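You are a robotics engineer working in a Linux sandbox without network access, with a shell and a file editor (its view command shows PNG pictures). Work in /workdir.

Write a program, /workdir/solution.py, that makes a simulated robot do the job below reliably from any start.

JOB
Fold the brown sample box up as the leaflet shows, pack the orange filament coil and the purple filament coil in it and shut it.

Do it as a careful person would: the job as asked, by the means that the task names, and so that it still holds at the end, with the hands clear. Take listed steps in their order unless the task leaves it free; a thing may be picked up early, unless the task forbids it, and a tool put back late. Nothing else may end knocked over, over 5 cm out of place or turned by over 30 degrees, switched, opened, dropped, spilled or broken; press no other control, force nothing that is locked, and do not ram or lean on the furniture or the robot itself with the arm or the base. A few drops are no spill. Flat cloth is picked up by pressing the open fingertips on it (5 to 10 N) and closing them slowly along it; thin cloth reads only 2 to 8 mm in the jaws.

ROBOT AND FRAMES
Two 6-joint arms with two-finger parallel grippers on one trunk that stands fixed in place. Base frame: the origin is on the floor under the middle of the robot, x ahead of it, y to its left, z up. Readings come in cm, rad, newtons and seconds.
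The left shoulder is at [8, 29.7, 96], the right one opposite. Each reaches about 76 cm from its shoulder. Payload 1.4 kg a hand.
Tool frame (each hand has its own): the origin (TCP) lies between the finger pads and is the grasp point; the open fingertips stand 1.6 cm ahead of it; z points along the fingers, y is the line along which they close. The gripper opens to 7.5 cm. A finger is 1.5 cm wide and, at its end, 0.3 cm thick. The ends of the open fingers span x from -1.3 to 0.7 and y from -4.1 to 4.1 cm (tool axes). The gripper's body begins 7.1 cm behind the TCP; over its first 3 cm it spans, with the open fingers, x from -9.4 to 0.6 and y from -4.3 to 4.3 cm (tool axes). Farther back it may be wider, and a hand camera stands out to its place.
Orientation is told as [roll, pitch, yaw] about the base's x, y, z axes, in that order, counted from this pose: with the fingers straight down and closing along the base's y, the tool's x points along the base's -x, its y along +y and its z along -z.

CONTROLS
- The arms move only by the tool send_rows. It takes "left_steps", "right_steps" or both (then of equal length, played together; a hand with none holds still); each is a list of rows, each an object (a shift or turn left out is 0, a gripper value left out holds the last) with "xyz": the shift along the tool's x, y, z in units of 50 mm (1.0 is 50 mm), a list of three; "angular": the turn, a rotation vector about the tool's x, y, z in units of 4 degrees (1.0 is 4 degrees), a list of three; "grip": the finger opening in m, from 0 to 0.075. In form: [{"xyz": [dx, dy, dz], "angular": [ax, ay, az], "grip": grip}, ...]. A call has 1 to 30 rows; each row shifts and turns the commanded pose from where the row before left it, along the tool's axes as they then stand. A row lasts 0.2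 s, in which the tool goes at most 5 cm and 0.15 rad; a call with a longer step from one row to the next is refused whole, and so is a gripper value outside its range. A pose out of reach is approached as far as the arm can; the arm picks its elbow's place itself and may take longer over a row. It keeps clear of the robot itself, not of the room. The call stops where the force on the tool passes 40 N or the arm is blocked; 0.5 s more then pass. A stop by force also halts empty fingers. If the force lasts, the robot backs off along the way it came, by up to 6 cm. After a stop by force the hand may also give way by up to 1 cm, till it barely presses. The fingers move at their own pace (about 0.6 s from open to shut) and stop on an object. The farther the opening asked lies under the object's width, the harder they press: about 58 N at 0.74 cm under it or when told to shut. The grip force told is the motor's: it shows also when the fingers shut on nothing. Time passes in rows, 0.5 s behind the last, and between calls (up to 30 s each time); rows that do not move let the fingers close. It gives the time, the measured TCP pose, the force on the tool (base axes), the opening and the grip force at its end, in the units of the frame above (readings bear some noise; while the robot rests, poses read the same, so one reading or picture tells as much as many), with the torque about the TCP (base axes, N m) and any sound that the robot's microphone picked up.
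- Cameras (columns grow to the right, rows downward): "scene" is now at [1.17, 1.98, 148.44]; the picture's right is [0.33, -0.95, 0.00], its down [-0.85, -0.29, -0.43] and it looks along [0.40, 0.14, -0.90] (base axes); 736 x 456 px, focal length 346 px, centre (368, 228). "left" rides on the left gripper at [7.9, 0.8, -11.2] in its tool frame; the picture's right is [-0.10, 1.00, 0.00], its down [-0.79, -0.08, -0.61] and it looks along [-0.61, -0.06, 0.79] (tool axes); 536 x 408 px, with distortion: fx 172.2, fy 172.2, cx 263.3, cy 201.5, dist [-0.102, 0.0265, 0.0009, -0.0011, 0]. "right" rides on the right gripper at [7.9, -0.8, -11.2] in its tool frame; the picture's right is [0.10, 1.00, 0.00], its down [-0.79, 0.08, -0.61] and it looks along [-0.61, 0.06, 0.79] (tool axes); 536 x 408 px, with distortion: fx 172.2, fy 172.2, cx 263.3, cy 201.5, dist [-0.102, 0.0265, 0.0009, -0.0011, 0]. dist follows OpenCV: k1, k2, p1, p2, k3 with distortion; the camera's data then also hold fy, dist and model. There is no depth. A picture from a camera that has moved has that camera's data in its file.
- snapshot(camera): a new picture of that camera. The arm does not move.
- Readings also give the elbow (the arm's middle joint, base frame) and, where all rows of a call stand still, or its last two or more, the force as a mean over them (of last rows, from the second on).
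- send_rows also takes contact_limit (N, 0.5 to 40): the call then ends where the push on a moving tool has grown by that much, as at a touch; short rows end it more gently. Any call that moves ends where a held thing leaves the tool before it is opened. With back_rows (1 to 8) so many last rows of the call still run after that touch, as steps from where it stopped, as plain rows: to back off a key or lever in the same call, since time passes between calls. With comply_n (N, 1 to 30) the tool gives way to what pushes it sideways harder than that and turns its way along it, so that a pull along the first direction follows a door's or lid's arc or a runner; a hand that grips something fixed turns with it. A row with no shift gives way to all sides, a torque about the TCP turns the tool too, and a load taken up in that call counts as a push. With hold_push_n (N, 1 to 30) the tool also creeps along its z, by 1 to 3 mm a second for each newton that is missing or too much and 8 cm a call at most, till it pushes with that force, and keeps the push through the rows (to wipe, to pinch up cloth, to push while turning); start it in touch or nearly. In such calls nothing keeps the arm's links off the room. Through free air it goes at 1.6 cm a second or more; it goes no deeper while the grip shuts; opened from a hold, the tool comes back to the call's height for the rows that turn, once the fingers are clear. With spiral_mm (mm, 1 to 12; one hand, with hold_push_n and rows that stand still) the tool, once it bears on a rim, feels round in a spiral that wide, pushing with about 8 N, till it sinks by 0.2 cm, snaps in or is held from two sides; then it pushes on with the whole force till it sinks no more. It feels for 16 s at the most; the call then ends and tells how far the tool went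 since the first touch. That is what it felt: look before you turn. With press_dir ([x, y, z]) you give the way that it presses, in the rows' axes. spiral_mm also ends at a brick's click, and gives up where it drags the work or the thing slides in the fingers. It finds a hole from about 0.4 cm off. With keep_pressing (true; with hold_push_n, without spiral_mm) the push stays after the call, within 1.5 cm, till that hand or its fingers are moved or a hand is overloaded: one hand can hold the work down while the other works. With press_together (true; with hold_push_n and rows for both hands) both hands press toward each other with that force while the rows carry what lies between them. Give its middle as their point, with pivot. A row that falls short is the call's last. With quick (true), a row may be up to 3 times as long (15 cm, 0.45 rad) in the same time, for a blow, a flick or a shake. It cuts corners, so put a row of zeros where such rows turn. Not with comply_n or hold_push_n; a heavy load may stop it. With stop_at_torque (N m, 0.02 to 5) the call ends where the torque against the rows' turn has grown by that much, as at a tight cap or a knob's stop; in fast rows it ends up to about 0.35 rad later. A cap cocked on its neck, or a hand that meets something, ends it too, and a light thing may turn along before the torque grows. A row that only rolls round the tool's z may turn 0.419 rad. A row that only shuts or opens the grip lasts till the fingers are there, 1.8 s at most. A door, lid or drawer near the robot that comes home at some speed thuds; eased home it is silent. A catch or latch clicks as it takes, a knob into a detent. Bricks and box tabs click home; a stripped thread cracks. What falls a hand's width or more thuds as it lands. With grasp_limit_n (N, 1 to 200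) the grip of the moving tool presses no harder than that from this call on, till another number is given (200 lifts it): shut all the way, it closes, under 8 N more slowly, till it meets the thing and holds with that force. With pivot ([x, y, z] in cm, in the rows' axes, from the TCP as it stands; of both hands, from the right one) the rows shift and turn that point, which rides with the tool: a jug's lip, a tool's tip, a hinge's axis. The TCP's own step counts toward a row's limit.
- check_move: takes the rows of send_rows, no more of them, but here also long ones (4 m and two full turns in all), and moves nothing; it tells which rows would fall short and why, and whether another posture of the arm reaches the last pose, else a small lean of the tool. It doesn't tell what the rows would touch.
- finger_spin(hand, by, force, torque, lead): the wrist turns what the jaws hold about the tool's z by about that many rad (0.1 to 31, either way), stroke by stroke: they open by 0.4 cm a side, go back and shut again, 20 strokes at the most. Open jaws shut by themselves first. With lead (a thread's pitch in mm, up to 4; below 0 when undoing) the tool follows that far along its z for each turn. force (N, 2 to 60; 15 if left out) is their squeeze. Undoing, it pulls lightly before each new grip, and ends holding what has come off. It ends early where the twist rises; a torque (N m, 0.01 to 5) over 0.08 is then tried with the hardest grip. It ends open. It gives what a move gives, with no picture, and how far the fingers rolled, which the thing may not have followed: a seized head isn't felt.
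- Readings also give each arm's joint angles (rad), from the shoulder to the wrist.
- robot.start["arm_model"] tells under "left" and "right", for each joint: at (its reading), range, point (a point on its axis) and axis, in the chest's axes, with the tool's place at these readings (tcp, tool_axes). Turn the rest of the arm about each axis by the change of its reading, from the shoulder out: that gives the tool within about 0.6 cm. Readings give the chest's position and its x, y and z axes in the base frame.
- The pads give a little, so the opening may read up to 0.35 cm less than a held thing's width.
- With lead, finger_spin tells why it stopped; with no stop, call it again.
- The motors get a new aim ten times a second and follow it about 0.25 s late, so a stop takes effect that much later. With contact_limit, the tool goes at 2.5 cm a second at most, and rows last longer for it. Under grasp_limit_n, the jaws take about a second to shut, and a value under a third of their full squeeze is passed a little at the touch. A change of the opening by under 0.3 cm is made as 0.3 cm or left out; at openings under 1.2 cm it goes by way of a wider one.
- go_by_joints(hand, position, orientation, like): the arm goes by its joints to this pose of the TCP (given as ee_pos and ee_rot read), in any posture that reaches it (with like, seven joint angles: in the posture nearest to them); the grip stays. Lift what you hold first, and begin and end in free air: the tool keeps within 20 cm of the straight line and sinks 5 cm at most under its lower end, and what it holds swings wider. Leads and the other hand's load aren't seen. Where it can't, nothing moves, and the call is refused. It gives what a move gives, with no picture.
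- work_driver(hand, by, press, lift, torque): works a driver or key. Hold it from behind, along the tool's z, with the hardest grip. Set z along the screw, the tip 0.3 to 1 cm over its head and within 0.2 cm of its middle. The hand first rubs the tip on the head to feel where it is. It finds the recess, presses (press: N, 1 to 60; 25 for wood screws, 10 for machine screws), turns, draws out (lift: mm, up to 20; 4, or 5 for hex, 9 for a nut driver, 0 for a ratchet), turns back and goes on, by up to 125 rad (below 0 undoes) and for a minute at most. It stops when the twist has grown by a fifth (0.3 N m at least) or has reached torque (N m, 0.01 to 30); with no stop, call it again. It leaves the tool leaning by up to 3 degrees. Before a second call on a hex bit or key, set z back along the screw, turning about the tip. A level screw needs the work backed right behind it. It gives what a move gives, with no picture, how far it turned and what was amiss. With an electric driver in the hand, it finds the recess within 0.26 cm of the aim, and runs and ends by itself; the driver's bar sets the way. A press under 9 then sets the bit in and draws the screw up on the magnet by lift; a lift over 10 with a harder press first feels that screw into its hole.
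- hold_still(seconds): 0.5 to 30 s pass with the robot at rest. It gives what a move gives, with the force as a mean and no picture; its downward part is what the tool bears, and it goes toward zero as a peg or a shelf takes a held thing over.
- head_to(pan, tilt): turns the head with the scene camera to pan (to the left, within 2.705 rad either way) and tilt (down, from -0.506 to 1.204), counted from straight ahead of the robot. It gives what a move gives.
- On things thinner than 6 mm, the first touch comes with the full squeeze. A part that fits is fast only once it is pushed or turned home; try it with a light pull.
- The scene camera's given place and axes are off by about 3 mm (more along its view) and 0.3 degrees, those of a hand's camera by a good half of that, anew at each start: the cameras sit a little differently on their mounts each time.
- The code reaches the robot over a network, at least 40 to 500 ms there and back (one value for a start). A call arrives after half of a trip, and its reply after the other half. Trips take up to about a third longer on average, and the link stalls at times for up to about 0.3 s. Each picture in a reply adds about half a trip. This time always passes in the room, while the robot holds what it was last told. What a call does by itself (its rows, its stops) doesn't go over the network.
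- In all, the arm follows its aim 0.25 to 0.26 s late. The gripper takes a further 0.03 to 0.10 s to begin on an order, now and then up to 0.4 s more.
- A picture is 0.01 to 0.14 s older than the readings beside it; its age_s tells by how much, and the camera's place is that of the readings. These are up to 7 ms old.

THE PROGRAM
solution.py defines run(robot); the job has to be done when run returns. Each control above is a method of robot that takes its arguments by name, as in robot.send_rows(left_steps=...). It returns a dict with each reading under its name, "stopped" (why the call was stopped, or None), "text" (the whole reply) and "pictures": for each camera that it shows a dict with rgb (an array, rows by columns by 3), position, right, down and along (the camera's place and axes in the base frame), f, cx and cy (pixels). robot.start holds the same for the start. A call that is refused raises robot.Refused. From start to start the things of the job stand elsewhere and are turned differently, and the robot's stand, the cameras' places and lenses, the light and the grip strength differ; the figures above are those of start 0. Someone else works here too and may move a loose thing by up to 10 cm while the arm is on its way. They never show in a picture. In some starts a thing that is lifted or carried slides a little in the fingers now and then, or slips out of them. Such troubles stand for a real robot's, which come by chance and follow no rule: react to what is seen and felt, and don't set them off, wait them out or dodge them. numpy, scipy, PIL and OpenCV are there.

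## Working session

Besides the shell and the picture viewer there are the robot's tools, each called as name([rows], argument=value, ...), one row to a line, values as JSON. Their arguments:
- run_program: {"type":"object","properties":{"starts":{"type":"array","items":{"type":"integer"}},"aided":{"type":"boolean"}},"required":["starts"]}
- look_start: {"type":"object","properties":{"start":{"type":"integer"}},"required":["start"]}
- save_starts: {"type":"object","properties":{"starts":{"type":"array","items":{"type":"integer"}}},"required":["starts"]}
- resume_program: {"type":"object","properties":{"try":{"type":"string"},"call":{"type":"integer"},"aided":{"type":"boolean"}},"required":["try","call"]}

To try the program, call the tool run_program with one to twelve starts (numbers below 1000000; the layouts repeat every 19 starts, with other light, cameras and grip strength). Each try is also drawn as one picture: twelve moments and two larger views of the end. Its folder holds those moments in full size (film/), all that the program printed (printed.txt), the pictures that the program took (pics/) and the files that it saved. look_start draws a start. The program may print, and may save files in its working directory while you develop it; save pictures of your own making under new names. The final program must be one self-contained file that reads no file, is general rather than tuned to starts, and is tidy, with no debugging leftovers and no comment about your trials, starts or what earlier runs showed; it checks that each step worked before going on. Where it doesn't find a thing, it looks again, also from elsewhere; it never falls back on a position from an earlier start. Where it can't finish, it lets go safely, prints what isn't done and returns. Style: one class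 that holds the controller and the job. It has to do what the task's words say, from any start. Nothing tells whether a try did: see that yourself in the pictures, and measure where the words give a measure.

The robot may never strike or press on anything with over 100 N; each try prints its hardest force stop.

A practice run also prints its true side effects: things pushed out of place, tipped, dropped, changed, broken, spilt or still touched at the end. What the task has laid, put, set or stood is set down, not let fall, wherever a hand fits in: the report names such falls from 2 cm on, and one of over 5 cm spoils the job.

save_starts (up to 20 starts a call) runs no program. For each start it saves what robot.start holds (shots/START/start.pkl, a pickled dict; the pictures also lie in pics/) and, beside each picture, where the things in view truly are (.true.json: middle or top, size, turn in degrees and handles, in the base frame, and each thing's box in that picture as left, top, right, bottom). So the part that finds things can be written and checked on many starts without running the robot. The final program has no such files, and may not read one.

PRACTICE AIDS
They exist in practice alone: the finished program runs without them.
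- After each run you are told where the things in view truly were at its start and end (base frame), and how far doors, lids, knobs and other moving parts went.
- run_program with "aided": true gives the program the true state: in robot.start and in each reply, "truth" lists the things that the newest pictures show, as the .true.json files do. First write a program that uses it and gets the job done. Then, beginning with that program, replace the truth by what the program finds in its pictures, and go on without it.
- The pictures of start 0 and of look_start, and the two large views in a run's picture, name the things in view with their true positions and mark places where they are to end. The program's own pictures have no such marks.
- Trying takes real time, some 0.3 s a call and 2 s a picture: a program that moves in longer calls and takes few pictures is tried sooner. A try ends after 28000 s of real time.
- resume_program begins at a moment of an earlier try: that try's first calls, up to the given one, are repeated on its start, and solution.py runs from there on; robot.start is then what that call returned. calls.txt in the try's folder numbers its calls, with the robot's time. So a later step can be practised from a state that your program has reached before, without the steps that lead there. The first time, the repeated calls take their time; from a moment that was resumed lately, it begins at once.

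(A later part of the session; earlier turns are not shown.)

```bash
cd /workdir; cat src/a_head.py
```

```text
"""Fold a flat mailer box, pack two filament coils in it and shut it.

Lengths are in cm. The box frame has its origin on the table under the middle of the box's floor:
u runs towards the far side wall, v towards the lid, w up. Side -1 is near the robot, side +1 far.
"""
import re
from collections import namedtuple
from types import SimpleNamespace

import cv2
import numpy as np
from scipy.spatial.transform import Rotation

TABLE = 74.0
CARD = 0.3
TIP = 1.6  # the fingertips stand this far ahead of the TCP
HANDS = ("left", "right")
DOWN = np.diag([-1.0, 1.0, -1.0])
JOINTS = [0, 1, 3, 4, 5, 6]


def unit(vector):
    vector = np.asarray(vector, float)
    return vector / np.maximum(np.linalg.norm(vector, axis=-1, keepdims=True), 1e-9)


def turn(rotvec):
    """The rotation matrix of a rotation vector."""
    return cv2.Rodrigues(np.asarray(rotvec, float))[0]


def rotvec(matrix):
    return Rotation.from_matrix(matrix).as_rotvec()


def about(axis, degrees):
    return turn(unit(axis) * np.radians(degrees))


def yawed(degrees):
    return about([0, 0, 1], degrees)


def polar(radius, degrees):
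    return radius * np.array([np.cos(np.radians(degrees)), np.sin(np.radians(degrees))])


def steps(start, end, most):
    """Evenly spaced values after start up to end, at most so far apart."""
    return np.linspace(start, end, int(abs(end - start) / most) + 2)[1:]


def nearest_rotation(matrix):
    left, _, right = np.linalg.svd(np.asarray(matrix, float))
    return left @ right


def box_panels():
    """name: (parent, a point on the crease, the crease's axis, outline), all on the flat blank."""
    def mirrored(half):
        return half + [(-u, v) for u, v in reversed(half)]

    panels = {
        "floor": (None, (0, 0), (1, 0), mirrored([(7.65, -8.15), (7.65, 8.15)])),
        "front": ("floor", (0, -8.15), (-1, 0), mirrored([(7.65, -13.96), (7.65, -8.15)])),
        "top": ("front", (0, -13.96), (-1, 0), mirrored([(7.35, -14.64), (7.35, -13.96)])),
        "inner": ("top", (0, -14.64), (-1, 0), mirrored([(7.15, -20.25), (7.3, -14.64)])),
        "back": ("floor", (0, 8.15), (1, 0), mirrored([(7.65, 8.15), (7.65, 13.97)])),
        "lid": ("back", (0, 13.97), (1, 0), mirrored([(7.2, 13.97), (7.2, 29.29)])),
        "flap": ("lid", (0, 29.29), (1, 0), mirrored([(6.75, 29.29), (5.6, 34.3)])),
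    }
    side = [(7.65, -7.82), (13.45, -7.82), (13.45, 7.82), (7.65, 7.82)]
    ear = [(7.95, 7.82), (13.25, 7.82), (13.25, 12.1), (12.2, 13.72), (7.95, 13.72)]
    wing = [(7.2, 14.55), (8.2, 14.7), (9.3, 15.4), (10.9, 17.4), (12.2, 19.9), (12.2, 26.6), (7.2, 28.6)]
    for s in (-1, 1):
        panels["side", s] = ("floor", (7.65 * s, 0), (0, -s), [(s * u, v) for u, v in side])
        panels["wing", s] = ("lid", (7.2 * s, 0), (0, -s), [(s * u, v) for u, v in wing])
        for end in (-1, 1):
            panels["ear", s, end] = (("side", s), (0, 7.82 * end), (end, 0), [(s * u, end * v) for u, v in ear])
    return panels


PANELS = box_panels()


def panel_frames(folds):
    """name: (rotation, shift) that carry a point of the flat blank's mid-plane into the box frame."""
    frames = {None: (np.eye(3), np.array([0, 0, CARD / 2]))}
    for name, (parent, point, axis, _) in PANELS.items():
        rotation, shift = frames[parent]
        fold = about([*axis, 0], folds.get(name, 0.0))
        point = np.array([*point, 0.0])
        frames[name] = (rotation @ fold, shift + rotation @ (point - fold @ point))
    return frames


def panel_sides(name):
    """The start, end and outward normal of each side of a panel's outline."""
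    corners = np.array(PANELS[name][3], float)
    ends = np.roll(corners, -1, 0)
    normals = unit((ends - corners)[:, ::-1])  * [1, -1]
    normals *= np.sign(((corners - corners.mean(0)) * normals).sum(1))[:, None]
    return corners, ends, normals


def edge_samples(spacing):
    """Points along cut edges and creases: panel, point, direction, outward normal, is a crease."""
    def on_crease(name, point):
        _, origin, axis, outline = PANELS[name]
        off = np.subtract(outline + [point], origin)
        across, along = off @ [axis[1], -axis[0]], off @ axis
        hinged = along[:-1][np.abs(across[:-1]) < 0.01]
        return name != "floor" and abs(across[-1]) < 0.01 and hinged.min() < along[-1] < hinged.max()

    found = []
    for index, name in enumerate(PANELS):
        children = [child for child in PANELS if PANELS[child][0] == name]
        for start, end, normal in zip(*panel_sides(name)):
            length = np.linalg.norm(end - start)
            count = int(length / spacing)
            for part in (np.arange(count) + 0.5) / max(count, 1):
                point = start + part * (end - start)
                if not any(on_crease(child, point) for child in children):
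                    found.append((index, [*point, 0], [*unit(end - start), 0], [*normal, 0], on_crease(name, point)))
    return [np.array(column) for column in zip(*found)]


SIDES = {name: panel_sides(name) for name in PANELS}
SAMPLES = edge_samples(0.9)
NAMES = list(PANELS)
CARRIED = np.eye(len(NAMES), dtype=bool)  # [panel, crease]: folding that crease moves that panel
for _index, _name in enumerate(NAMES[1:], 1):
    CARRIED[_index] |= CARRIED[NAMES.index(PANELS[_name][0])]

# The estimate: the box's x, y and yaw, the folds (degrees), and for each arm its errors
# (six joint zeros in rad, the base's shift, the camera's shift on its mount), then the head camera's shift and turn.
BOX = slice(0, 3)
FOLDS = slice(3, 3 + len(NAMES))
ERRORS = {"left": slice(FOLDS.stop, FOLDS.stop + 12), "right": slice(FOLDS.stop + 12, FOLDS.stop + 24)}
HEAD = slice(FOLDS.stop + 24, FOLDS.stop + 30)
SIZE = HEAD.stop
JOINT_FRICTION = np.array([0.004, 0.023, 0.018, 0.031, 0.025, 0.030])  # rad that a joint trails its command
JOINT_STIFFNESS = np.array([8000, 8000, 8000, 760, 760, 760])  # N cm per rad
Waypoint = namedtuple("Waypoint", "position rotation grip push aside step")
Row = namedtuple("Row", "joints grip push aside miss")

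# Where the left hand works on the panels that it raises from the table: a point on the crease, the bearing
# away from it, the panel's width, the tool's yaw, and how far the tool may roll there.
Crease = namedtuple("Crease", "place bearing width yaw roll")
CREASES = {"flap": Crease((0, 29.29), 90, 5.0, 0, 60), "inner": Crease((-2, -14.55), -90, 5.7, 0, 45),
           **{("side", s): Crease((7.65 * s, 3), 90 - 90 * s, 5.8, -90, 55) for s in (-1, 1)},
           **{("wing", s): Crease((7.2 * s, 23), 90 - 90 * s, 5.0, -90, 60) for s in (-1, 1)}}


def camera_of(picture):
    axes = nearest_rotation(np.array([picture["right"], picture["down"], picture["along"]]).T)
    return SimpleNamespace(position=np.array(picture["position"], float), axes=axes, f=picture["f"],
                           centre=np.array([picture["cx"], picture["cy"]]), rgb=picture["rgb"],
                           dist=np.array(picture.get("dist", np.zeros(5)), float))


def project(camera, points):
    local = (points - camera.position) @ camera.axes
    depth = np.maximum(local[..., 2], 1e-3)
    x, y = local[..., 0] / depth, local[..., 1] / depth
    r2 = np.minimum(x * x + y * y, 20)
    k1, k2, p1, p2, k3 = camera.dist
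    gain = 1 + r2 * (k1 + r2 * (k2 + r2 * k3))
    return camera.centre + camera.f * np.stack([x * gain + 2 * p1 * x * y + p2 * (r2 + 2 * x * x),
                                                y * gain + 2 * p2 * x * y + p1 * (r2 + 2 * y * y)], -1)


def colour_features(rgb):
    """Brightness, redness and greenness on a log scale, so that the light's strength drops out."""
    log = np.log(cv2.GaussianBlur(rgb.astype(np.float32), (0, 0), 0.6) + 12)
    red, green, blue = cv2.split(log)
    return cv2.merge([(red + green + blue) / 3, 2 * (red - blue), 3 * green - 1.5 * (red + blue)])


def placed_panels(state):
    """Rotation and shift of every panel in the base frame."""
    frames = panel_frames(dict(zip(NAMES, state[FOLDS])))
    yaw = yawed(state[2])
    return (np.array([yaw @ frames[name][0] for name in NAMES]),
            np.array([yaw @ frames[name][1] + [state[0], state[1], TABLE] for name in NAMES]))


def edge_profiles(camera, features, state, reach, panels=None):
    """For each edge sample in view: how much the picture looks like that edge, reach pixels to either side."""
    rotations, shifts = placed_panels(state)
    chosen = slice(None) if panels is None else panels[SAMPLES[0]]
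    panel, point, along, outward, crease = (column[chosen] for column in SAMPLES)
    point, along, outward = (np.einsum("nij,nj->ni", rotations[panel], v) for v in (point, along, outward))
    point += shifts[panel]
    view = unit(camera.position - point)
    distance = np.linalg.norm(camera.position - point, axis=1)
    seen = view @ camera.axes[:, 2] < -0.3
    for index, name in enumerate(NAMES):
        start, eye = (point - shifts[index]) @ rotations[index], (camera.position - shifts[index]) @ rotations[index]
        part = start[:, 2] / (start[:, 2] - eye[2] + 1e-9)
        hit = start[:, :2] + part[:, None] * (eye[:2] - start[:, :2])
        corners, _, normals = SIDES[name]
        inside = ((hit[:, None] - corners) * normals).sum(2).max(1) < 0.3
        seen &= ~(inside & (np.abs(start[:, 2]) > 0.2) & (part > 0) & (part < 1) & (panel != index))
    face = rotations[panel][:, :, 2]
    rim = point + face * np.sign((face * view).sum(1))[:, None] * CARD / 2
    point = np.where((((outward * view).sum(1) > 0) & ~crease)[:, None], point, rim)
    pixel = project(camera, point)
    seen &= (pixel > 5).all(1) & (pixel < np.array(features.shape[1::-1]) - 5).all(1)
    if seen.sum() < 3:
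        return None
    panel, point, along, outward, crease, rim, pixel, distance = (
        v[seen] for v in (panel, point, along, outward, crease, rim, pixel, distance))
    tangent = unit(project(camera, point + 0.1 * along) - pixel)
    normal = tangent[:, ::-1] * [1, -1]
    normal *= np.sign(((project(camera, point + 0.1 * outward) - pixel) * normal).sum(1) + 1e-9)[:, None]
    thickness = np.abs(((project(camera, rim) - pixel) * normal).sum(1))
    scale = np.clip(0.13 * camera.f / distance, 0.75, 2.0)
    offsets = np.arange(-reach, reach + 0.01, 0.5)
    smear = (np.linspace(-2.4, 2.4, 5) * scale[:, None])[:, None, :, None] * tangent[:, None, None]

    def colours(aside):
        grid = pixel[:, None, None] + (offsets + aside[:, None])[:, :, None, None] * normal[:, None, None] + smear
        taken = cv2.remap(features, grid.reshape(len(pixel), -1, 2).astype(np.float32), None, cv2.INTER_LINEAR,
                          borderMode=cv2.BORDER_REPLICATE)
        return taken.reshape(len(pixel), len(offsets), 5, 3).mean(2)

    inner, middle, outer = (colours(k * (thickness + 1.5 * scale)) for k in (-1, 0, 1))
    before, after = colours(-3 * scale)[..., 0], colours(3 * scale)[..., 0]
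    cut = np.linalg.norm(inner - outer, axis=2) + 2 * np.maximum(np.minimum(inner, outer) - middle, 0)[..., 0]
    groove = 2.5 * np.maximum((before + after) / 2 - middle[..., 0] - np.abs(before - after) / 4, 0)
    flat = crease & (np.abs(state[FOLDS])[panel] < 20)
    response = np.sqrt(np.where(flat[:, None], groove, cut)) * ((inner[..., 1] > 0.25) & (outer[..., 1] > 0.15))
    slope = np.stack([((project(camera, point + 0.01 * e) - pixel) * normal).sum(1) / 0.01 for e in np.eye(3)], 1)
    hinges = [(shifts[i] + rotations[i] @ [*PANELS[name][1], 0], rotations[i] @ [*PANELS[name][2], 0])
              for i, name in enumerate(NAMES)]
    by_state = np.zeros((len(pixel), FOLDS.stop))
    by_state[:, :2] = slope[:, :2]
    by_state[:, 2] = np.radians(np.cross(point - [state[0], state[1], 0], slope)[:, 2])
    for index, (origin, axis) in enumerate(hinges[1:], 1):
        by_state[:, FOLDS.start + index] = np.radians(np.cross(point - origin, slope) @ axis) * CARRIED[panel, index]
    by_camera = -np.hstack([slope, np.cross(point - camera.position, slope)])
    return SimpleNamespace(panel=panel, pixel=pixel, normal=normal, offsets=offsets, response=response,
                           by_state=by_state, by_camera=by_camera)


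def arm_of(start, hand):
    model, chest = start["arm_model"][hand], np.array(start["chest position"])
    return SimpleNamespace(at=np.array(model["at"])[JOINTS], limits=np.array(model["range"])[JOINTS],
                           points=np.array(model["point"])[JOINTS] + chest, axes=unit(np.array(model["axis"])[JOINTS]),
                           tcp=np.array(model["tcp"]) + chest, tool=nearest_rotation(np.array(model["tool_axes"]).T))


def forward(arm, joints):
    """The TCP, the tool's axes, and a point on and the direction of each joint's axis."""
    rotation, shift, points, axes = np.eye(3), np.zeros(3), [], []
    for point, axis, angle in zip(arm.points, arm.axes, joints - arm.at):
        points.append(rotation @ point + shift)
        axes.append(rotation @ axis)
        rotation = rotation @ turn(axis * angle)
        shift = points[-1] - rotation @ point
    return rotation @ arm.tcp + shift, rotation @ arm.tool, np.array(points), np.array(axes)


def jacobian(point, points, axes):
    arms = point - points
    return np.vstack([(axes[:, [1, 2, 0]] * arms[:, [2, 0, 1]] - axes[:, [2, 0, 1]] * arms[:, [1, 2, 0]]).T, axes.T])


def inverse(arm, position, rotation, joints, low, high):
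    """Joint angles between low and high for a pose, and by how much (cm) they miss it."""
    weights = np.array([1, 1, 1, 12, 12, 12])
    for _ in range(40):
        tcp, tool, points, axes = forward(arm, joints)
        error = np.r_[position - tcp, cv2.Rodrigues(rotation @ tool.T)[0][:, 0]] * weights
        if error @ error < 1e-4:
            break
        slope = jacobian(tcp, points, axes) * weights[:, None]
        step = np.linalg.solve(slope.T @ slope + 0.5 * np.eye(6), slope.T @ error)
        stuck = ((joints <= low) & (step < 0)) | ((joints >= high) & (step > 0))
        if stuck.any():
            slope[:, stuck] = 0
            step = np.linalg.solve(slope.T @ slope + 0.5 * np.eye(6), slope.T @ error)
        if np.abs(step).max() < 2e-4:
            break
        joints = np.clip(joints + step * min(1, 0.4 / np.abs(step).max()), low, high)
    return joints, np.linalg.norm(error)


def sag(arm, joints):
    """How far the hand's weight bends the wrist joints beyond their readings."""
    _, tool, points, axes = forward(arm, joints)
    moment = np.cross(points[5] - points, [0, 0, -1.0]) + np.cross(2.2 * tool[:, 2], [0, 0, -1.0])
    return (moment * axes).sum(1) * [0, 0, 0, 0.0025, 0.0025, 0]


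def lean(yaw, towards=0.0, tilt=0.0):
    """The upright tool turned by yaw (0: its camera on the -u side), its fingers then tilted towards a bearing."""
    return yawed(towards) @ about([0, -1, 0], tilt) @ yawed(yaw - towards) @ DOWN


class Stuck(Exception):
    """The job cannot go on."""
```

```bash
cd /workdir; cat src/b_ctrl.py
```

```text
class BoxPacker:
    def __init__(self, robot):
        self.robot = robot
        self.now = robot.start
        self.arms = {hand: arm_of(robot.start, hand) for hand in HANDS}
        self.state = np.zeros(SIZE)
        spread = np.zeros(SIZE)
        for hand in HANDS:
            spread[ERRORS[hand]] = [0.025, 0.025, 0.025, 0.05, 0.05, 0.05, 0.5, 0.5, 0.3, 0.12, 0.12, 0.12]
        spread[HEAD] = [0.25, 0.25, 0.35, 0.004, 0.004, 0.004]
        self.cov = np.diag(spread ** 2)
        self.sent = {hand: self.read_pose(hand) for hand in HANDS}
        self.aim = {hand: self.joints(hand) for hand in HANDS}
        self.lead = {hand: np.zeros(6) for hand in HANDS}
        self.grip = {hand: 7.5 for hand in HANDS}
        self.push = {hand: np.zeros(3) for hand in HANDS}
        self.bias = {hand: np.zeros(6) for hand in HANDS}
        self.unsure = {hand: False for hand in HANDS}

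    # ---- arms ----

    def joints(self, hand):
        return np.array(self.now[hand + "_joint angles"])[JOINTS]

    def read_pose(self, hand):
        return (np.array(self.now[hand + "_ee_pos"], float),
                Rotation.from_euler("xyz", self.now[hand + "_ee_rot"]).as_matrix() @ DOWN)

    def true_chain(self, hand, joints, state=None):
        """forward() for these readings, with the arm's estimated errors."""
        errors = (self.state if state is None else state)[ERRORS[hand]]
        tcp, tool, points, axes = forward(self.arms[hand], joints + errors[:6] + sag(self.arms[hand], joints))
        return tcp + errors[6:9], tool, points + errors[6:9], axes

    def pose(self, hand):
        return self.true_chain(hand, self.joints(hand))[:2]

    def aimed(self, hand):
        return self.true_chain(hand, self.aim[hand])[:2]

    def solve(self, hand, position, rotation, joints=None):
        """The readings at which the tool truly has this pose, and by how much it is missed."""
        arm, errors = self.arms[hand], self.state[ERRORS[hand]]
        joints = self.aim[hand] if joints is None else joints
        offset = errors[:6] + sag(arm, joints)
        low, high = arm.limits[:, 0] + 0.05, arm.limits[:, 1] - 0.05
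        low[2] = 0.42
        joints, miss = inverse(arm, position - errors[6:9], rotation, joints + offset, low + offset, high + offset)
        return joints - offset, miss

    def plan(self, hand, waypoints, usual):
        """The rows along straight lines through the waypoints."""
        (position, rotation), joints = self.aimed(hand), self.aim[hand]
        grip, push, rows = self.grip[hand], self.push[hand], []
        for goal in waypoints:
            twist = rotvec(goal.rotation @ rotation.T)
            goal_grip = grip if goal.grip is None else goal.grip
            step = goal.step or usual
            count = int(max(1, np.ceil(max(np.linalg.norm(goal.position - position) / step,
                                           np.linalg.norm(twist) / min(0.11, 0.07 * step),
                                           np.linalg.norm(goal.push - push) / 4, abs(goal_grip - grip) / 2.0))))
            count = 1 if step > 50 else count
            for part in np.arange(1, count + 1) / count:
                joints, miss = self.solve(hand, position + part * (goal.position - position),
                                          turn(part * twist) @ rotation, joints)
                rows.append(Row(joints, grip + part * (goal_grip - grip), push + part * (goal.push - push), goal.aside, miss))
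            position, rotation, grip, push = goal.position, goal.rotation, goal_grip, goal.push
        return rows

    def command(self, hand, row):
        """The pose to command for a row: the soft joints are led by their friction and by the wanted push."""
        arm = self.arms[hand]
        tcp, tool, points, axes = forward(arm, row.joints)
        bias = row.push @ jacobian(tcp + tool @ [0, row.aside, TIP], points, axes)[:3] / JOINT_STIFFNESS
        self.lead[hand] = np.clip(self.lead[hand] + (row.joints + bias - self.aim[hand] - self.bias[hand]) / 0.008, -1, 1)
        self.aim[hand], self.bias[hand], self.grip[hand], self.push[hand] = row.joints, bias, row.grip, row.push
        joints = np.clip(row.joints + bias + self.lead[hand] * JOINT_FRICTION, *(arm.limits + [0.01, -0.01]).T)
        return forward(arm, joints)[:2]

    def play(self, plans, **options):
        """Send the rows; tells whether all of them ran."""
        sends = {hand: [] for hand in plans}
        history = []
        for index in range(max(map(len, plans.values()))):
            goals = {}
            for hand, rows in plans.items():
                position, rotation = self.command(hand, rows[min(index, len(rows) - 1)])
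                goals[hand] = (position - self.sent[hand][0], rotvec(self.sent[hand][1].T @ rotation))
            count = int(max(max(np.linalg.norm(shift) / 4.9, np.linalg.norm(twist) / 0.147)
                            for shift, twist in goals.values()) / (3 if options.get("quick") else 1)) + 1
            for _ in range(count):
                for hand, (shift, twist) in goals.items():
                    position, rotation = self.sent[hand]
                    sends[hand].append({"xyz": (shift @ rotation / count / 5).tolist(),
                                        "angular": (np.degrees(twist) / count / 4).tolist(),
                                        "grip": float(np.clip(self.grip[hand] / 100, 0, 0.075))})
                    self.sent[hand] = (position + shift / count, rotation @ turn(twist / count))
                history.append(dict(self.sent))
        for first in range(0, len(history), 30):
            self.now = self.robot.send_rows(**{hand + "_steps": rows[first:first + 30] for hand, rows in sends.items()},
                                            **options)
            short = re.search(r"as far as the arm can: rows? (\d+)", self.now["text"])
            if short or self.now["stopped"]:
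                for hand in plans:
                    self.sent[hand] = self.read_pose(hand) if self.now["stopped"] else history[first + int(short[1]) - 1][hand]
                    self.aim[hand], self.unsure[hand] = self.joints(hand), True
                    self.lead[hand], self.bias[hand], self.push[hand] = np.zeros(6), np.zeros(6), np.zeros(3)
                return False
        return True

    def anchor(self, hand):
        """In free air: command the present pose anew, so that the commanded pose is known again."""
        position, rotation = self.read_pose(hand)
        self.now = self.robot.go_by_joints(hand=hand, position=position.tolist(), orientation=self.now[hand + "_ee_rot"],
                                           like=self.now[hand + "_joint angles"])
        self.sent[hand], self.aim[hand], self.unsure[hand] = (position, rotation), self.joints(hand), False
        self.lead[hand], self.bias[hand], self.push[hand] = np.zeros(6), np.zeros(6), np.zeros(3)

    def move(self, step=2.5, left=None, right=None, **options):
        return self.play({hand: self.plan(hand, points, step) for hand, points in zip(HANDS, (left, right)) if points},
                         **options)

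    def swing(self, **goals):
        """Go through free air by the joints."""
        plans, ends = {}, {}
        for hand, goal in goals.items():
            ends[hand] = self.solve(hand, goal.position, goal.rotation)
        count = int(max(np.abs(joints - self.aim[hand]).max() for hand, (joints, _) in ends.items()) / 0.08) + 2
        for hand, (joints, miss) in ends.items():
            grip = self.grip[hand] if goals[hand].grip is None else goals[hand].grip
            plans[hand] = [Row(self.aim[hand] + part * (joints - self.aim[hand]), grip, np.zeros(3), 0.0, miss)
                           for part in np.arange(1, count + 1) / count]
        return self.play(plans)

    # ---- the box frame ----

    def point(self, u, v, w):
        return yawed(self.state[2]) @ [u, v, w] + [self.state[0], self.state[1], TABLE]

    def local(self, point):
        return (point - self.point(0, 0, 0)) @ yawed(self.state[2])

    def at(self, tip, rotation, grip=None, aside=0.0, push=(0, 0, 0), step=None):
        """The waypoint that puts the fingertips (or a point aside of them along the tool's y) at a place on the box."""
        rotation = yawed(self.state[2]) @ rotation
        return Waypoint(self.point(*tip) - rotation @ [0, aside, TIP], rotation, grip, yawed(self.state[2]) @ push,
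                        aside, step)

    def tip(self, hand, aside=0.0):
        position, rotation = self.pose(hand)
        return self.local(position + rotation @ [0, aside, TIP])

    def fold(self, name):
        return self.state[FOLDS.start + NAMES.index(name)]

    def expect(self, name, angle, spread):
        index = FOLDS.start + NAMES.index(name)
        self.cov[index, :] = self.cov[:, index] = 0
        self.state[index], self.cov[index, index] = angle, spread ** 2

    def loosen(self, shift, yaw):
        self.cov[BOX, BOX] += np.diag([shift, shift, yaw]) ** 2

    # ---- seeing ----

    def picture(self, name):
        return camera_of(self.robot.snapshot(camera=name)["pictures"][name])

    def corrected(self, name, camera, state):
        """The camera where it truly is by this state, and how its shift and turn depend on the state.

        Six more entries behind the state hold what the arm's errors do not explain in this one picture."""
        slope = np.hstack([np.zeros((6, SIZE)), np.eye(6)])
        position, axes = camera.position, camera.axes
        if name in HANDS:
            read_tcp, read_tool = forward(self.arms[name], self.joints(name))[:2]
            tcp, tool, points, joint_axes = self.true_chain(name, self.joints(name), state)
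            position = tcp + tool @ ((position - read_tcp) @ read_tool + state[ERRORS[name]][9:])
            axes = tool @ read_tool.T @ axes
            slope[:, ERRORS[name]] = np.hstack([jacobian(position, points, joint_axes),
                                                np.vstack([np.hstack([np.eye(3), tool]), np.zeros((3, 6))])])
        else:
            position, axes = position + state[HEAD][:3], turn(state[HEAD][3:]) @ axes
            slope[:, HEAD] = np.eye(6)
        moved = {"position": position + state[SIZE:SIZE + 3], "axes": turn(state[SIZE + 3:]) @ axes}
        return SimpleNamespace(**{**vars(camera), **moved}), slope

    def track(self, name, camera, slack=1):
        """Fit the box's edges to a picture and update the estimate; gives the share of edges that were found."""
        features = colour_features(camera.rgb)
        prior = np.r_[self.state, np.zeros(6)]
        cov = np.diag(np.r_[np.zeros(SIZE), np.repeat([0.12 * slack, 0.006 * slack] if name in HANDS else [0.02, 0.0003], 3) ** 2] + 1e-8)
        cov[:SIZE, :SIZE] += self.cov
        information = np.linalg.inv(cov)
        state = prior.copy()
        spreads = np.sqrt(np.diag(cov)[FOLDS])

        def look(reach, panels=None):
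            view, slope = self.corrected(name, camera, state)
            edges = edge_profiles(view, features, state, reach, panels)
            if edges is not None:
                edges.slope = edges.by_camera @ slope
                edges.slope[:, :FOLDS.stop] += edges.by_state
            return edges

        sure = ~(CARRIED & (spreads > 4)).any(1)
        edges = look(1, sure)
        if edges is not None:
            rigid = cov.copy()
            rigid[FOLDS, :] = rigid[:, FOLDS] = 0
            doubt = np.sqrt(np.percentile(np.einsum("ni,ij,nj->n", edges.slope, rigid, edges.slope), 75))
            if doubt > 2:
                state += self.best_guess(look(min(int(3 * doubt) + 3, 45), sure), rigid)
        for index in np.flatnonzero(spreads > 4):
            sure = ~(CARRIED & (spreads > 4) & (np.arange(len(NAMES)) > index)).any(1)
            angles = state[FOLDS.start + index] + np.arange(-3 * spreads[index], 3.01 * spreads[index], 2.5)
            scores = []
            for angle in angles[angles > -4]:
                state[FOLDS.start + index] = angle
                edges = look(2, CARRIED[:, index] & sure)
                found = 0 if edges is None else (np.minimum(edges.response.max(1), 0.7) - 0.3)[edges.response.any(1)].sum()
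                scores.append(found - 0.15 * ((angle - prior[FOLDS.start + index]) / spreads[index]) ** 2)
            state[FOLDS.start + index] = angles[angles > -4][np.argmax(scores)]
        for reach in (8, 5, 4, 3, 3):
            edges = look(reach)
            if edges is None:
                return 0.0
            response = np.maximum(edges.response - 0.12 - (reach > 5) * np.median(edges.response, 1, keepdims=True), 0)
            step = np.zeros(len(state))
            for width in reach / np.array([2, 2, 3]):
                expected = edges.slope @ step
                peak = (response * np.exp(-(edges.offsets - expected[:, None]) ** 2 / (2 * max(width, 1.5) ** 2))).argmax(1)
                near = response ** 4 * (np.abs(edges.offsets - edges.offsets[peak][:, None]) < 1.6)
                offset = near @ edges.offsets / (near.sum(1) + 1e-12)
                weight = np.minimum(response[np.arange(len(peak)), peak] / 0.2, 1)
                weight = weight / (1 + ((offset - expected) / max(width / 2, 0.7)) ** 2)
                total = edges.slope.T @ (edges.slope * weight[:, None]) / 4 + information
                step = np.linalg.solve(total, edges.slope.T @ (weight * offset) / 4 - information @ (state - prior))
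            state += step
        counted = edges.response.any(1)
        self.found = dict(zip(NAMES, np.bincount(edges.panel, weight > 0.4, len(NAMES))))
        self.fit = (self.corrected(name, camera, state)[0], state, edges, offset, weight)
        share = (weight > 0.4).sum() / (counted.sum() + 20)
        if share > 0.4:
            self.state, self.cov = state[:SIZE], np.linalg.inv(total)[:SIZE, :SIZE]
        return share

    @staticmethod
    def best_guess(edges, cov):
        """The step within a wide uncertainty that lays most edges on something like them."""
        random = np.random.default_rng(0)
        values, vectors = np.linalg.eigh(cov)
        root = vectors * np.sqrt(np.maximum(values, 0))
        _, strengths, directions = np.linalg.svd(edges.slope @ root, full_matrices=False)
        basis = root @ directions[:6].T
        slope = edges.slope @ basis
        strengths = np.maximum(strengths[:basis.shape[1]] / np.sqrt(len(slope)), 1e-3)
        response = np.maximum(np.minimum(edges.response, 0.7) - np.median(edges.response, 1, keepdims=True), 0)
        guesses = random.normal(size=(6000, basis.shape[1])) * 1.3
        for blur, keep in ((4, 150), (3, 60), (2, 20), (1, 5), (0.7, 1)):
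            smooth = cv2.GaussianBlur(response, (0, 0), sigmaX=2 * blur, sigmaY=1e-3) * np.sqrt(blur + 1)
            index = np.rint((guesses @ slope.T - edges.offsets[0]) * 2).astype(int).clip(0, len(edges.offsets) - 1)
            score = smooth[np.arange(len(slope)), index].sum(1) - 0.3 * (guesses ** 2).sum(1)
            best = guesses[np.argsort(-score)[:keep]]
            guesses = np.repeat(best, 3000 // keep, 0)
            guesses = np.vstack([best, guesses + random.normal(size=guesses.shape) * np.minimum(0.5 * blur / strengths, 0.5)])
        return basis @ best[0]

    def see(self, name):
        return self.track(name, self.picture(name))
```

```bash
cd /workdir; cat src/c_job.py; cat src/dev.py
```

```text
    def look(self, camera="left"):
        return self.see(camera)

    # ---- raising a panel from the table ----

    def angle(self, name):
        return self.fold(name) + (self.fold("top") if name == "inner" else 0)

    def expect_angle(self, name, angle, spread):
        if name == "inner":
            self.expect("top", 0, 1)
        self.expect(name, angle, spread)

    def jaws(self, name, inner, roll, gap, grip=None, press=0.0, step=None, even=False):
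        """The jaws across a crease: the inner fingertip so far out and up from it, the outer one raised by roll."""
        crease = CREASES[name]
        outward = np.append(polar(1, crease.bearing), 0)
        aside = -np.sign(lean(crease.yaw)[:, 1] @ outward) * gap / 2
        point = self.at(np.append(crease.place, inner[1]) + inner[0] * outward, lean(crease.yaw, crease.bearing, roll),
                        gap if grip is None else grip, aside, (0, 0, -press), step)
        return point._replace(aside=0.0) if even else point

    def most_roll(self, name, inner, gap):
        joints = self.aim["left"]
        for roll in range(15, CREASES[name].roll + 1, 5):
            joints, miss = self.solve("left", *self.jaws(name, inner, roll + 2, gap)[:2], joints)
            if miss > 0.3:
                return max(roll - 5, 15)
        return roll

    def review(self, name, angle, spread, shift=0.4):
        """Look at a panel that has just been let go."""
        if self.unsure["left"]:
            self.anchor("left")
        self.expect_angle(name, angle, spread)
        self.loosen(shift, 2 * shift)
        self.look()

    def pry(self, name, press):
        """Pinch the panel between its crease and its edge and roll the hand, so that it stays up a little."""
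        out, up = polar(CREASES[name].width, self.angle(name))
        gap, most = min(out + 1.9, 7.5), min(self.most_roll(name, (0, CARD), out), 45)
        inner, level = out + 0.55 - gap, -2.3
        landed = self.jaws(name, (inner, CARD), level, gap, press=11, even=True)
        self.move(left=[self.jaws(name, (inner, 1.4 + up), level, gap), self.jaws(name, (inner, CARD), level, gap, step=0.7),
                        landed] + [landed._replace(grip=grip, step=99) for grip in steps(gap, out - 0.2, 0.45)])
        self.tips('pinched')
        if not self.unsure["left"]:
            self.move(left=[self.jaws(name, (-0.3, CARD), roll, out + 0.1, out - (0.5 if roll < 24 else 0.8),
                                      min(press, 11 + 2 * (roll + 3)), 99)
                            for roll in np.r_[level + 1, steps(level + 1, 16, 3.2), steps(16, most, 5)]])
            self.tips('rolled')
        else:
            most = 0
        self.move(left=[self.jaws(name, (-0.3, 0.6), most, 7.5), self.jaws(name, (-0.5, 4), 0.7 * most, 7.5),
                        self.jaws(name, (-1, 5.5), -2, 7.5)])
        self.review(name, self.angle(name) + 10, 8)

    def clamp(self, name):
        """Shut the jaws on the raised panel's edge, which stands it upright; gives the radius of the fingertips."""
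        width, start = CREASES[name].width, self.angle(name)
        out, up = polar(width, start)
        depth = min(up - 0.1, 2.4)
        path = [self.jaws(name, (out - 6.2, up + 1.5), 0, 7), self.jaws(name, (out - 6.2, up - depth + 0.3), 0, 7, step=1)]
        for angle in np.arange(start, 89, 8):
            edge, gap = polar(width, angle), depth / np.tan(np.radians(angle)) + CARD
            gap = min(gap, out + CARD)
            path.append(self.jaws(name, (edge[0] + 0.15 - gap, edge[1] - depth + 0.15), 0, gap, press=3, step=99))
        path.append(self.jaws(name, (-0.15, width - depth + 0.15), 0, CARD, 0, 3))
        self.move(left=path)
        self.tips('clamped')
        return width - depth

    def clamped(self, name, radius, angle, grip=0.0):
        return self.jaws(name, polar(radius, angle) + polar(CARD / 2, angle + 90) + [0, CARD / 2], angle - 90, CARD, grip, 3, 99)

    def bend(self, name, radius, angle):
        """Lay the clamped panel over as far as the wrist can follow, and let it go where it comes to rest."""
        angle = min(angle, 90 + self.most_roll(name, polar(radius, 135), CARD))
        self.move(left=[self.clamped(name, radius, a) for a in steps(90, angle, 5)])
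        self.tips('clamp rolled')
        self.now = self.robot.hold_still(seconds=2)
        rest = 0.6 * angle - 5
        out, up = polar(CREASES[name].width, rest)
        self.move(left=[self.clamped(name, radius, a) for a in steps(angle, min(rest + 10, 90), 7)]
                  + [self.jaws(name, (out - 5, up - 1.5), 0, 7.5, step=1), self.jaws(name, (out - 5, up + 1.5), 0, 7.5)])
        self.review(name, rest, 10, 0.7)

    def press_over(self, name, angle, seconds=2, press=22):
        """With one fingertip holding the box down behind the crease, lay the panel over with the other."""
        width, start = CREASES[name].width, self.angle(name)
        out, up = polar(width, start)
        behind = min(6.7 - out, width + 0.8)
        roll = min(self.most_roll(name, (-behind, CARD), 4), 35)
        radius = min(behind * np.sin(np.radians(roll)), width - 1.2)

        def pressing(angle):
            span = polar(radius, angle) + polar(CARD / 2, angle - 90) + [behind, -0.3]
            return self.jaws(name, (-behind, 0.45), np.degrees(np.arctan2(span[1], span[0])), np.hypot(*span),
                             press=press, step=99, even=True)

        path = [self.jaws(name, (-behind, up + 1.5), 2, 7.5), self.jaws(name, (-behind, CARD), 2, 7.5, step=1.2),
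                self.jaws(name, (-behind, CARD), 2, 7.5, press=press)]
        shut = behind * np.cos(np.radians(roll)) + CARD
        path += [self.jaws(name, (-behind, CARD + 0.15 * part), 2 + part * (roll - 2), 7.5 + part ** 2 * (shut - 7.5),
                           press=press, step=99) for part in steps(0, 1, 0.11)]
        self.move(left=path)
        self.tips(f'anchored behind {behind:.1f} roll {roll} radius {radius:.1f}')
        self.move(left=[pressing(a) for a in steps(90 + roll, angle, 5)])
        self.tips('pressed')
        self.now = self.robot.hold_still(seconds=seconds)
        rest = 0.6 * angle - 4
        out, up = polar(width, rest)
        self.move(left=[self.jaws(name, (-behind, CARD), 15, 7.5, press=15, step=1),
                        self.jaws(name, (-behind, CARD), 2, 7.5, step=1), self.jaws(name, (-behind, up + 1.5), 2, 7.5)])
        self.review(name, rest - 4, 10, 0.7)

    def carry(self, hand, place):
        """Slide the box, which that hand holds, to this x, y and yaw."""
        tip, rotation = self.local(self.aimed(hand)[0]), yawed(-self.state[2]) @ self.aimed(hand)[1]
        self.state[BOX] = place
        self.move(1.5, **{hand: [self.at(tip + rotation[:, 2] * TIP, rotation)]})
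        self.loosen(0.5, 1.5)

    def raise_panel(self, name, rest, place=None):
        self.swing(left=self.jaws(name, (-1, 9), -2, 7.5))
        self.move(left=[self.jaws(name, (-1, 4), -2, 7.5)])
        self.look()
        for attempt in range(12):
            if self.angle(name) > rest - 4:
                break
            if self.angle(name) < 22:
                self.pry(name, 17)
            elif self.angle(name) < 48:
                radius = self.clamp(name)
                if place is not None:
                    self.carry("left", place)
                self.bend(name, radius, 130)
            else:
                self.press_over(name, min((rest + 4) / 0.6, 178))
        self.move(left=[self.jaws(name, (-3, 9), 0, 7.5)])

    # ---- the ears ----

    def on_ear(self, ear, angle, height, grip, press=0.0, step=None):
        """The jaws across an ear that stands at this angle, the fingertips so far up its side wall."""
        _, side, end = ear
        rotation, shift = panel_frames({("side", side): self.fold(("side", side)), ear: angle})[ear]
        x, z = np.array([0, side * end, 0]), np.array([-side, 0, 0])
        tip = rotation @ [side * (7.65 + height), end * (7.82 + (3.4 if side < 0 else 4.4)), 0] + shift
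        return self.at(tip, rotation @ np.array([x, np.cross(z, x), z]).T, grip, 0.0, (0, 0, -press), step)

    def fold_ear(self, hand, ear, angle, press):
        start = self.fold(ear)
        self.swing(**{hand: self.on_ear(ear, start, 9, 3.5)})
        self.see(hand)
        self.move(**{hand: [self.on_ear(ear, start, 6.5, 3.5), self.on_ear(ear, start, 3.7, 3.5, step=1),
                            self.on_ear(ear, start, 3.7, 0.3), self.on_ear(ear, start, 3.7, 0, 4)]})
        self.move(**{hand: [self.on_ear(ear, a, 3.7, 0, np.interp(a, [0, 70], [4, press]), 99) for a in steps(start, angle, 6)]})
        self.now = self.robot.hold_still(seconds=2)
        rest = 0.6 * angle - 5
        self.move(**{hand: [self.on_ear(ear, a, 3.7, 0, press, 99) for a in steps(angle, rest, 7)]
                     + [self.on_ear(ear, rest, 3.7, 3), self.on_ear(ear, rest, 9, 3)]})
        self.expect(ear, rest - 5, 12)
        self.expect(("side", ear[1]), self.fold(("side", ear[1])), 3)
        self.loosen(0.7, 3)
        self.see(hand)

    # ---- the front wall ----

    def hold_floor(self):
        rotation = lean(0, -90, 25)
        self.swing(left=self.at((0, 7, 10), rotation, 0))
        self.see("left")
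        self.move(left=[self.at((0, 4.5, 2), rotation), self.at((0, 4, CARD), rotation, step=1),
                        self.at((0, 4, CARD), rotation, push=(0, 0, -18))])

    def lock_front(self, pitch):
        rotation = lean(0, 0, pitch)

        def leading(v, w, gap=7.5, push=0.0, step=None, grip=None):
            return self.at((0, v, w), rotation, gap if grip is None else grip, gap / 2, (0, push, 0), step)

        self.swing(right=leading(-18.5, 10))
        self.see("right")
        self.hold_floor()
        self.move(right=[leading(-18.5, 2.2)])
        for v, w, gap, push in self.PATH:
            self.move(right=[leading(v, w, gap, push, 0.8, 0 if gap < 1.1 else None)])
        self.now = self.robot.hold_still(seconds=2)
        self.p(self.now['right_finger_gap'], self.now['right_grip_force'], self.truth_text())
        self.move(right=[leading(-6.5, 2.8, 2.5), leading(-6.5, 10, 2.5)])
        self.move(left=[self.at((0, 4, CARD), lean(0, -90, 25)), self.at((0, 8, 10), lean(0, -90, 25))])


# ================= development harness =================
import pickle, time, sys, os, traceback
np.set_printoptions(precision=2, suppress=True, linewidth=220)
TN={'front wall':'front','wall top':'top','inner wall':'inner','back wall':'back','lid':'lid','lid flap':'flap','left side':('side',-1),'right side':('side',1),'left lid wing':('wing',-1),'right lid wing':('wing',1),'left back ear':('ear',-1,1),'right back ear':('ear',1,1),'left front ear':('ear',-1,-1),'right front ear':('ear',1,-1)}
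def short(n):
    if isinstance(n,str): return n
    return {'side':'S','wing':'W','ear':'E'}[n[0]]+'nf'[n[1]>0]+('FB'[n[2]>0] if len(n)>2 else '')
def vec(v,n=1): return '('+','.join('0' if abs(x)<.5*10.**-n else f'{x:.{n}f}' for x in v)+')'
def true_box(truth):
    now={t['name']:t for t in truth}
    if 'brown sample box' not in now: return None
    b=now['brown sample box']; c=np.array(b['centre']); num=0
    for nm,p in(('lid',None),('front wall',(0,-8.15)),('back wall',(0,8.15)),('left side',(-7.65,0)),('right side',(7.65,0))):
        t=now.get('brown sample box '+nm)
        if t and p: d=np.array(t['pivot'])-c; num+=complex(d[0],d[1])*complex(p[0],-p[1])
    yaw=np.degrees(np.angle(num)) if abs(num)>100 else b['yaw']
    return np.array([c[0],c[1],yaw]),b['tilt'],c[2]
RESUME=None
START=int((re.findall(r'start(\d+)',os.getcwd()) or [0])[-1])
class Spy:
    def __init__(s,robot,dev): s._r=robot; s._d=dev; s.start=robot.start; s.Refused=robot.Refused
    def __getattr__(s,name):
        def call(**kw):
            d=s._d
            if name=='snapshot': d.mark()
            r=getattr(s._r,name)(**kw); d.got(name,kw,r); return r
        return call
class Dev(BoxPacker):
    verbose=True; use_truth=False
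    def __init__(s,robot):
        s.log=[]; s.T={}; s.tb=None; s.n=0; s.out=open('trace.txt','w',buffering=1); s.fits=[]; s.seen_now=set()
        spy=Spy(robot,s)
        if RESUME:
            log=pickle.load(open(f'/workdir/runs/{RESUME[0]}/log.pkl','rb')); spy.start={**log[0]['reply'],**robot.start}; spy.start['chest position']=log[0]['reply']['chest position']
        BoxPacker.__init__(s,spy); s.got('start',{},spy.start); s.n=0
        if RESUME: s.restore(log,RESUME[1]); s.p('RESUMED',RESUME,'ee diff',[vec(np.subtract(robot.start[h+'_ee_pos'],s.now[h+'_ee_pos']),2) for h in HANDS if h+'_ee_pos' in robot.start]); s.got('start',{},robot.start)
    def mark(s): pass
    def got(s,name,kw,r):
        if name not in('snapshot','check_move','start'): s.n+=1
        elif name=='snapshot': s.n+=1
        s.log.append(dict(call=name,n=s.n,kw=kw,reply=r,state=s.state.copy(),cov=s.cov.copy(),aim=dict(s.aim),sent=dict(s.sent),lead=dict(s.lead),grip=dict(s.grip),push=dict(s.push),bias=dict(s.bias),extra={k:pickle.loads(pickle.dumps(getattr(s,k))) for k in getattr(s,'KEEP',()) if hasattr(s,k)}))
        if 'truth' in r:
            s.seen_now=set()
            for t in r['truth']:
                k=TN.get(t['name'][17:],t['name']); s.T[k]=t; s.seen_now.add(k)
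            s.tb=true_box(r['truth']) or s.tb
        for l in r.get('text','').split('\n'):
            if l and not l.startswith(('left_','right_','left joints','right joints','clock','chest','head','taken','stops so far')): s.p('   TEXT',l.replace('out of reach, approached as far as the arm can','OOR').replace('the commanded pose is now the measured one','CMD=MEAS')[:260])
    def p(s,*a): print(*a,file=s.out)
    def truth_text(s):
        if s.tb is None: return ''
        return ' '.join(f"{short(k)}={s.T[k]['now']:.0f}{'' if k in s.seen_now else '?'}" for k in NAMES if k in s.T and abs(s.T[k]['now'])>2.5)+f" | box{vec(s.tb[0])}"+(f" tilt{s.tb[1]}" if s.tb[1] else '')
    def play(s,plans,**kw):
        miss=max(r.miss for rows in plans.values() for r in rows)
        ok=BoxPacker.play(s,plans,**kw)
        t=f"#{s.n} t={s.now['clock']:.0f} "
        for h in plans:
            p,R=s.aimed(h); F=np.array(s.now[h+'_contact_force'])@yawed(s.state[2]); a=plans[h][-1].aside; q=s.local(p+R@[0,a,TIP])
            t+=f"{h[0].upper()}{vec(q)} d{vec(s.tip(h,a)-q)} F{vec(F,0)} g{s.now[h+'_finger_gap']:.1f} "
        s.p(t+(f'MISS {miss:.1f} ' if miss>.3 else '')+s.truth_text()); return ok
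    def track(s,name,cam,*a,**k):
        t0=time.process_time(); before=s.state.copy(); s.fit=None; sh=BoxPacker.track(s,name,cam,*a,**k)
        s.p(f"#{s.n} see {name} share {sh:.2f} ({time.process_time()-t0:.1f}s) est",' '.join(f"{short(k)}={a:.0f}" for k,a in zip(NAMES,s.state[FOLDS]) if abs(a)>1.5),vec(s.state[:3]),'TRUE',s.truth_text())
        if s.fit is not None: cv2.imwrite(f'fit_{s.n:03d}_{name}.jpg',draw_fit(s.fit),[1,92])
        return sh
    def take_truth(s,folds=True):
        s.state[BOX]=s.tb[0]; s.cov[BOX,:]=0; s.cov[:,BOX]=0; s.cov[BOX,BOX]=np.diag([.05,.05,.3])**2
        for k in NAMES:
            if folds and k in s.seen_now: s.expect(k,s.T[k]['now'],.5)
    def look(s,*a,**k):
        r=BoxPacker.look(s,*a,**k)
        if s.use_truth: s.take_truth()
        return r
    def tips(s,tag,hand='left'):
        g=s.now[hand+'_finger_gap']; sh=0; s.p('     ',tag,vec(s.tip(hand,-g/2)-sh),vec(s.tip(hand,g/2)-sh),'grip',s.now[hand+'_grip_force'],'T',vec(np.array(s.now[hand+'_wrist_torque'])@yawed(s.state[2]),2))
    def probe(s,tag,hand='left'):
        """true tool pose by one picture, estimate untouched"""
        keep=s.state.copy(),s.cov.copy(); s.loosen(.5,1); s.cov[ERRORS[hand],:]=0; s.cov[:,ERRORS[hand]]=0
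        cam=s.picture(hand); model=s.corrected(hand,cam,np.r_[s.state,np.zeros(6)])[0]; p,R=s.pose(hand)
        sh=BoxPacker.track(s,hand,cam,8); c=s.fit[0]; D=c.axes@model.axes.T; R2=D@R; p2=c.position+D@(p-model.position)
        st=s.state; s.state=s.fit[1][:SIZE]; g=s.now[hand+'_finger_gap']
        tips=[s.local(p2+R2@[0,a*g/2,TIP]) for a in(-1,1)]; Y=yawed(s.state[2])
        s.state,s.cov=keep
        s.p(f"      probe {tag} sh {sh:.2f} rot-model{vec(np.degrees(rotvec(D))@Y)} rot-aim{vec(np.degrees(rotvec(R2@s.aimed(hand)[1].T))@Y)} tips{vec(tips[0],2)}{vec(tips[1],2)} grip {s.now[hand+'_grip_force']} T{vec(np.array(s.now[hand+'_wrist_torque'])@Y,2)}")
    def restore(s,log,n):
        i=max(i for i,e in enumerate(log) if e['n']==n); e=log[min(i+1,len(log)-1)]
        s.arms=log[0]['arms']; s.state,s.cov=e['state'],e['cov']; e=log[i]; s.aim,s.sent,s.lead,s.grip,s.push,s.bias=e['aim'],e['sent'],e['lead'],e['grip'],e['push'],e['bias']
        for k,v in e['extra'].items(): setattr(s,k,v)
        for e in log[:i+1]:
            if 'clock' in e['reply']: s.now=e['reply']
            for t in e['reply'].get('truth',[]): s.T[TN.get(t['name'][17:],t['name'])]=t
        s.n=n; s.log=[dict(e,reply={**e['reply'],'pictures':{}}) for e in log[:i+1]]; s.tb=true_box(list(s.T.values()))
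    def save(s):
        s.log[0]['arms']=s.arms; pickle.dump(s.log,open('log.pkl','wb'))
def draw_fit(fit,sc=1.5):
    cam,state,e,off,w=fit
    im=cv2.resize(cam.rgb[...,::-1],None,fx=sc,fy=sc,interpolation=cv2.INTER_CUBIC)
    for p,n,o,k in zip(e.pixel,e.normal,off,w):
        cv2.circle(im,tuple(((p+.5)*sc).astype(int).tolist()),1,(0,255,0) if k>.4 else (0,0,255),-1)
    return im
def run(robot):
    d=Dev(robot)
    try: experiment(d)
    except Exception: d.p(traceback.format_exc()); print('EXCEPTION')
    finally: d.save()
```

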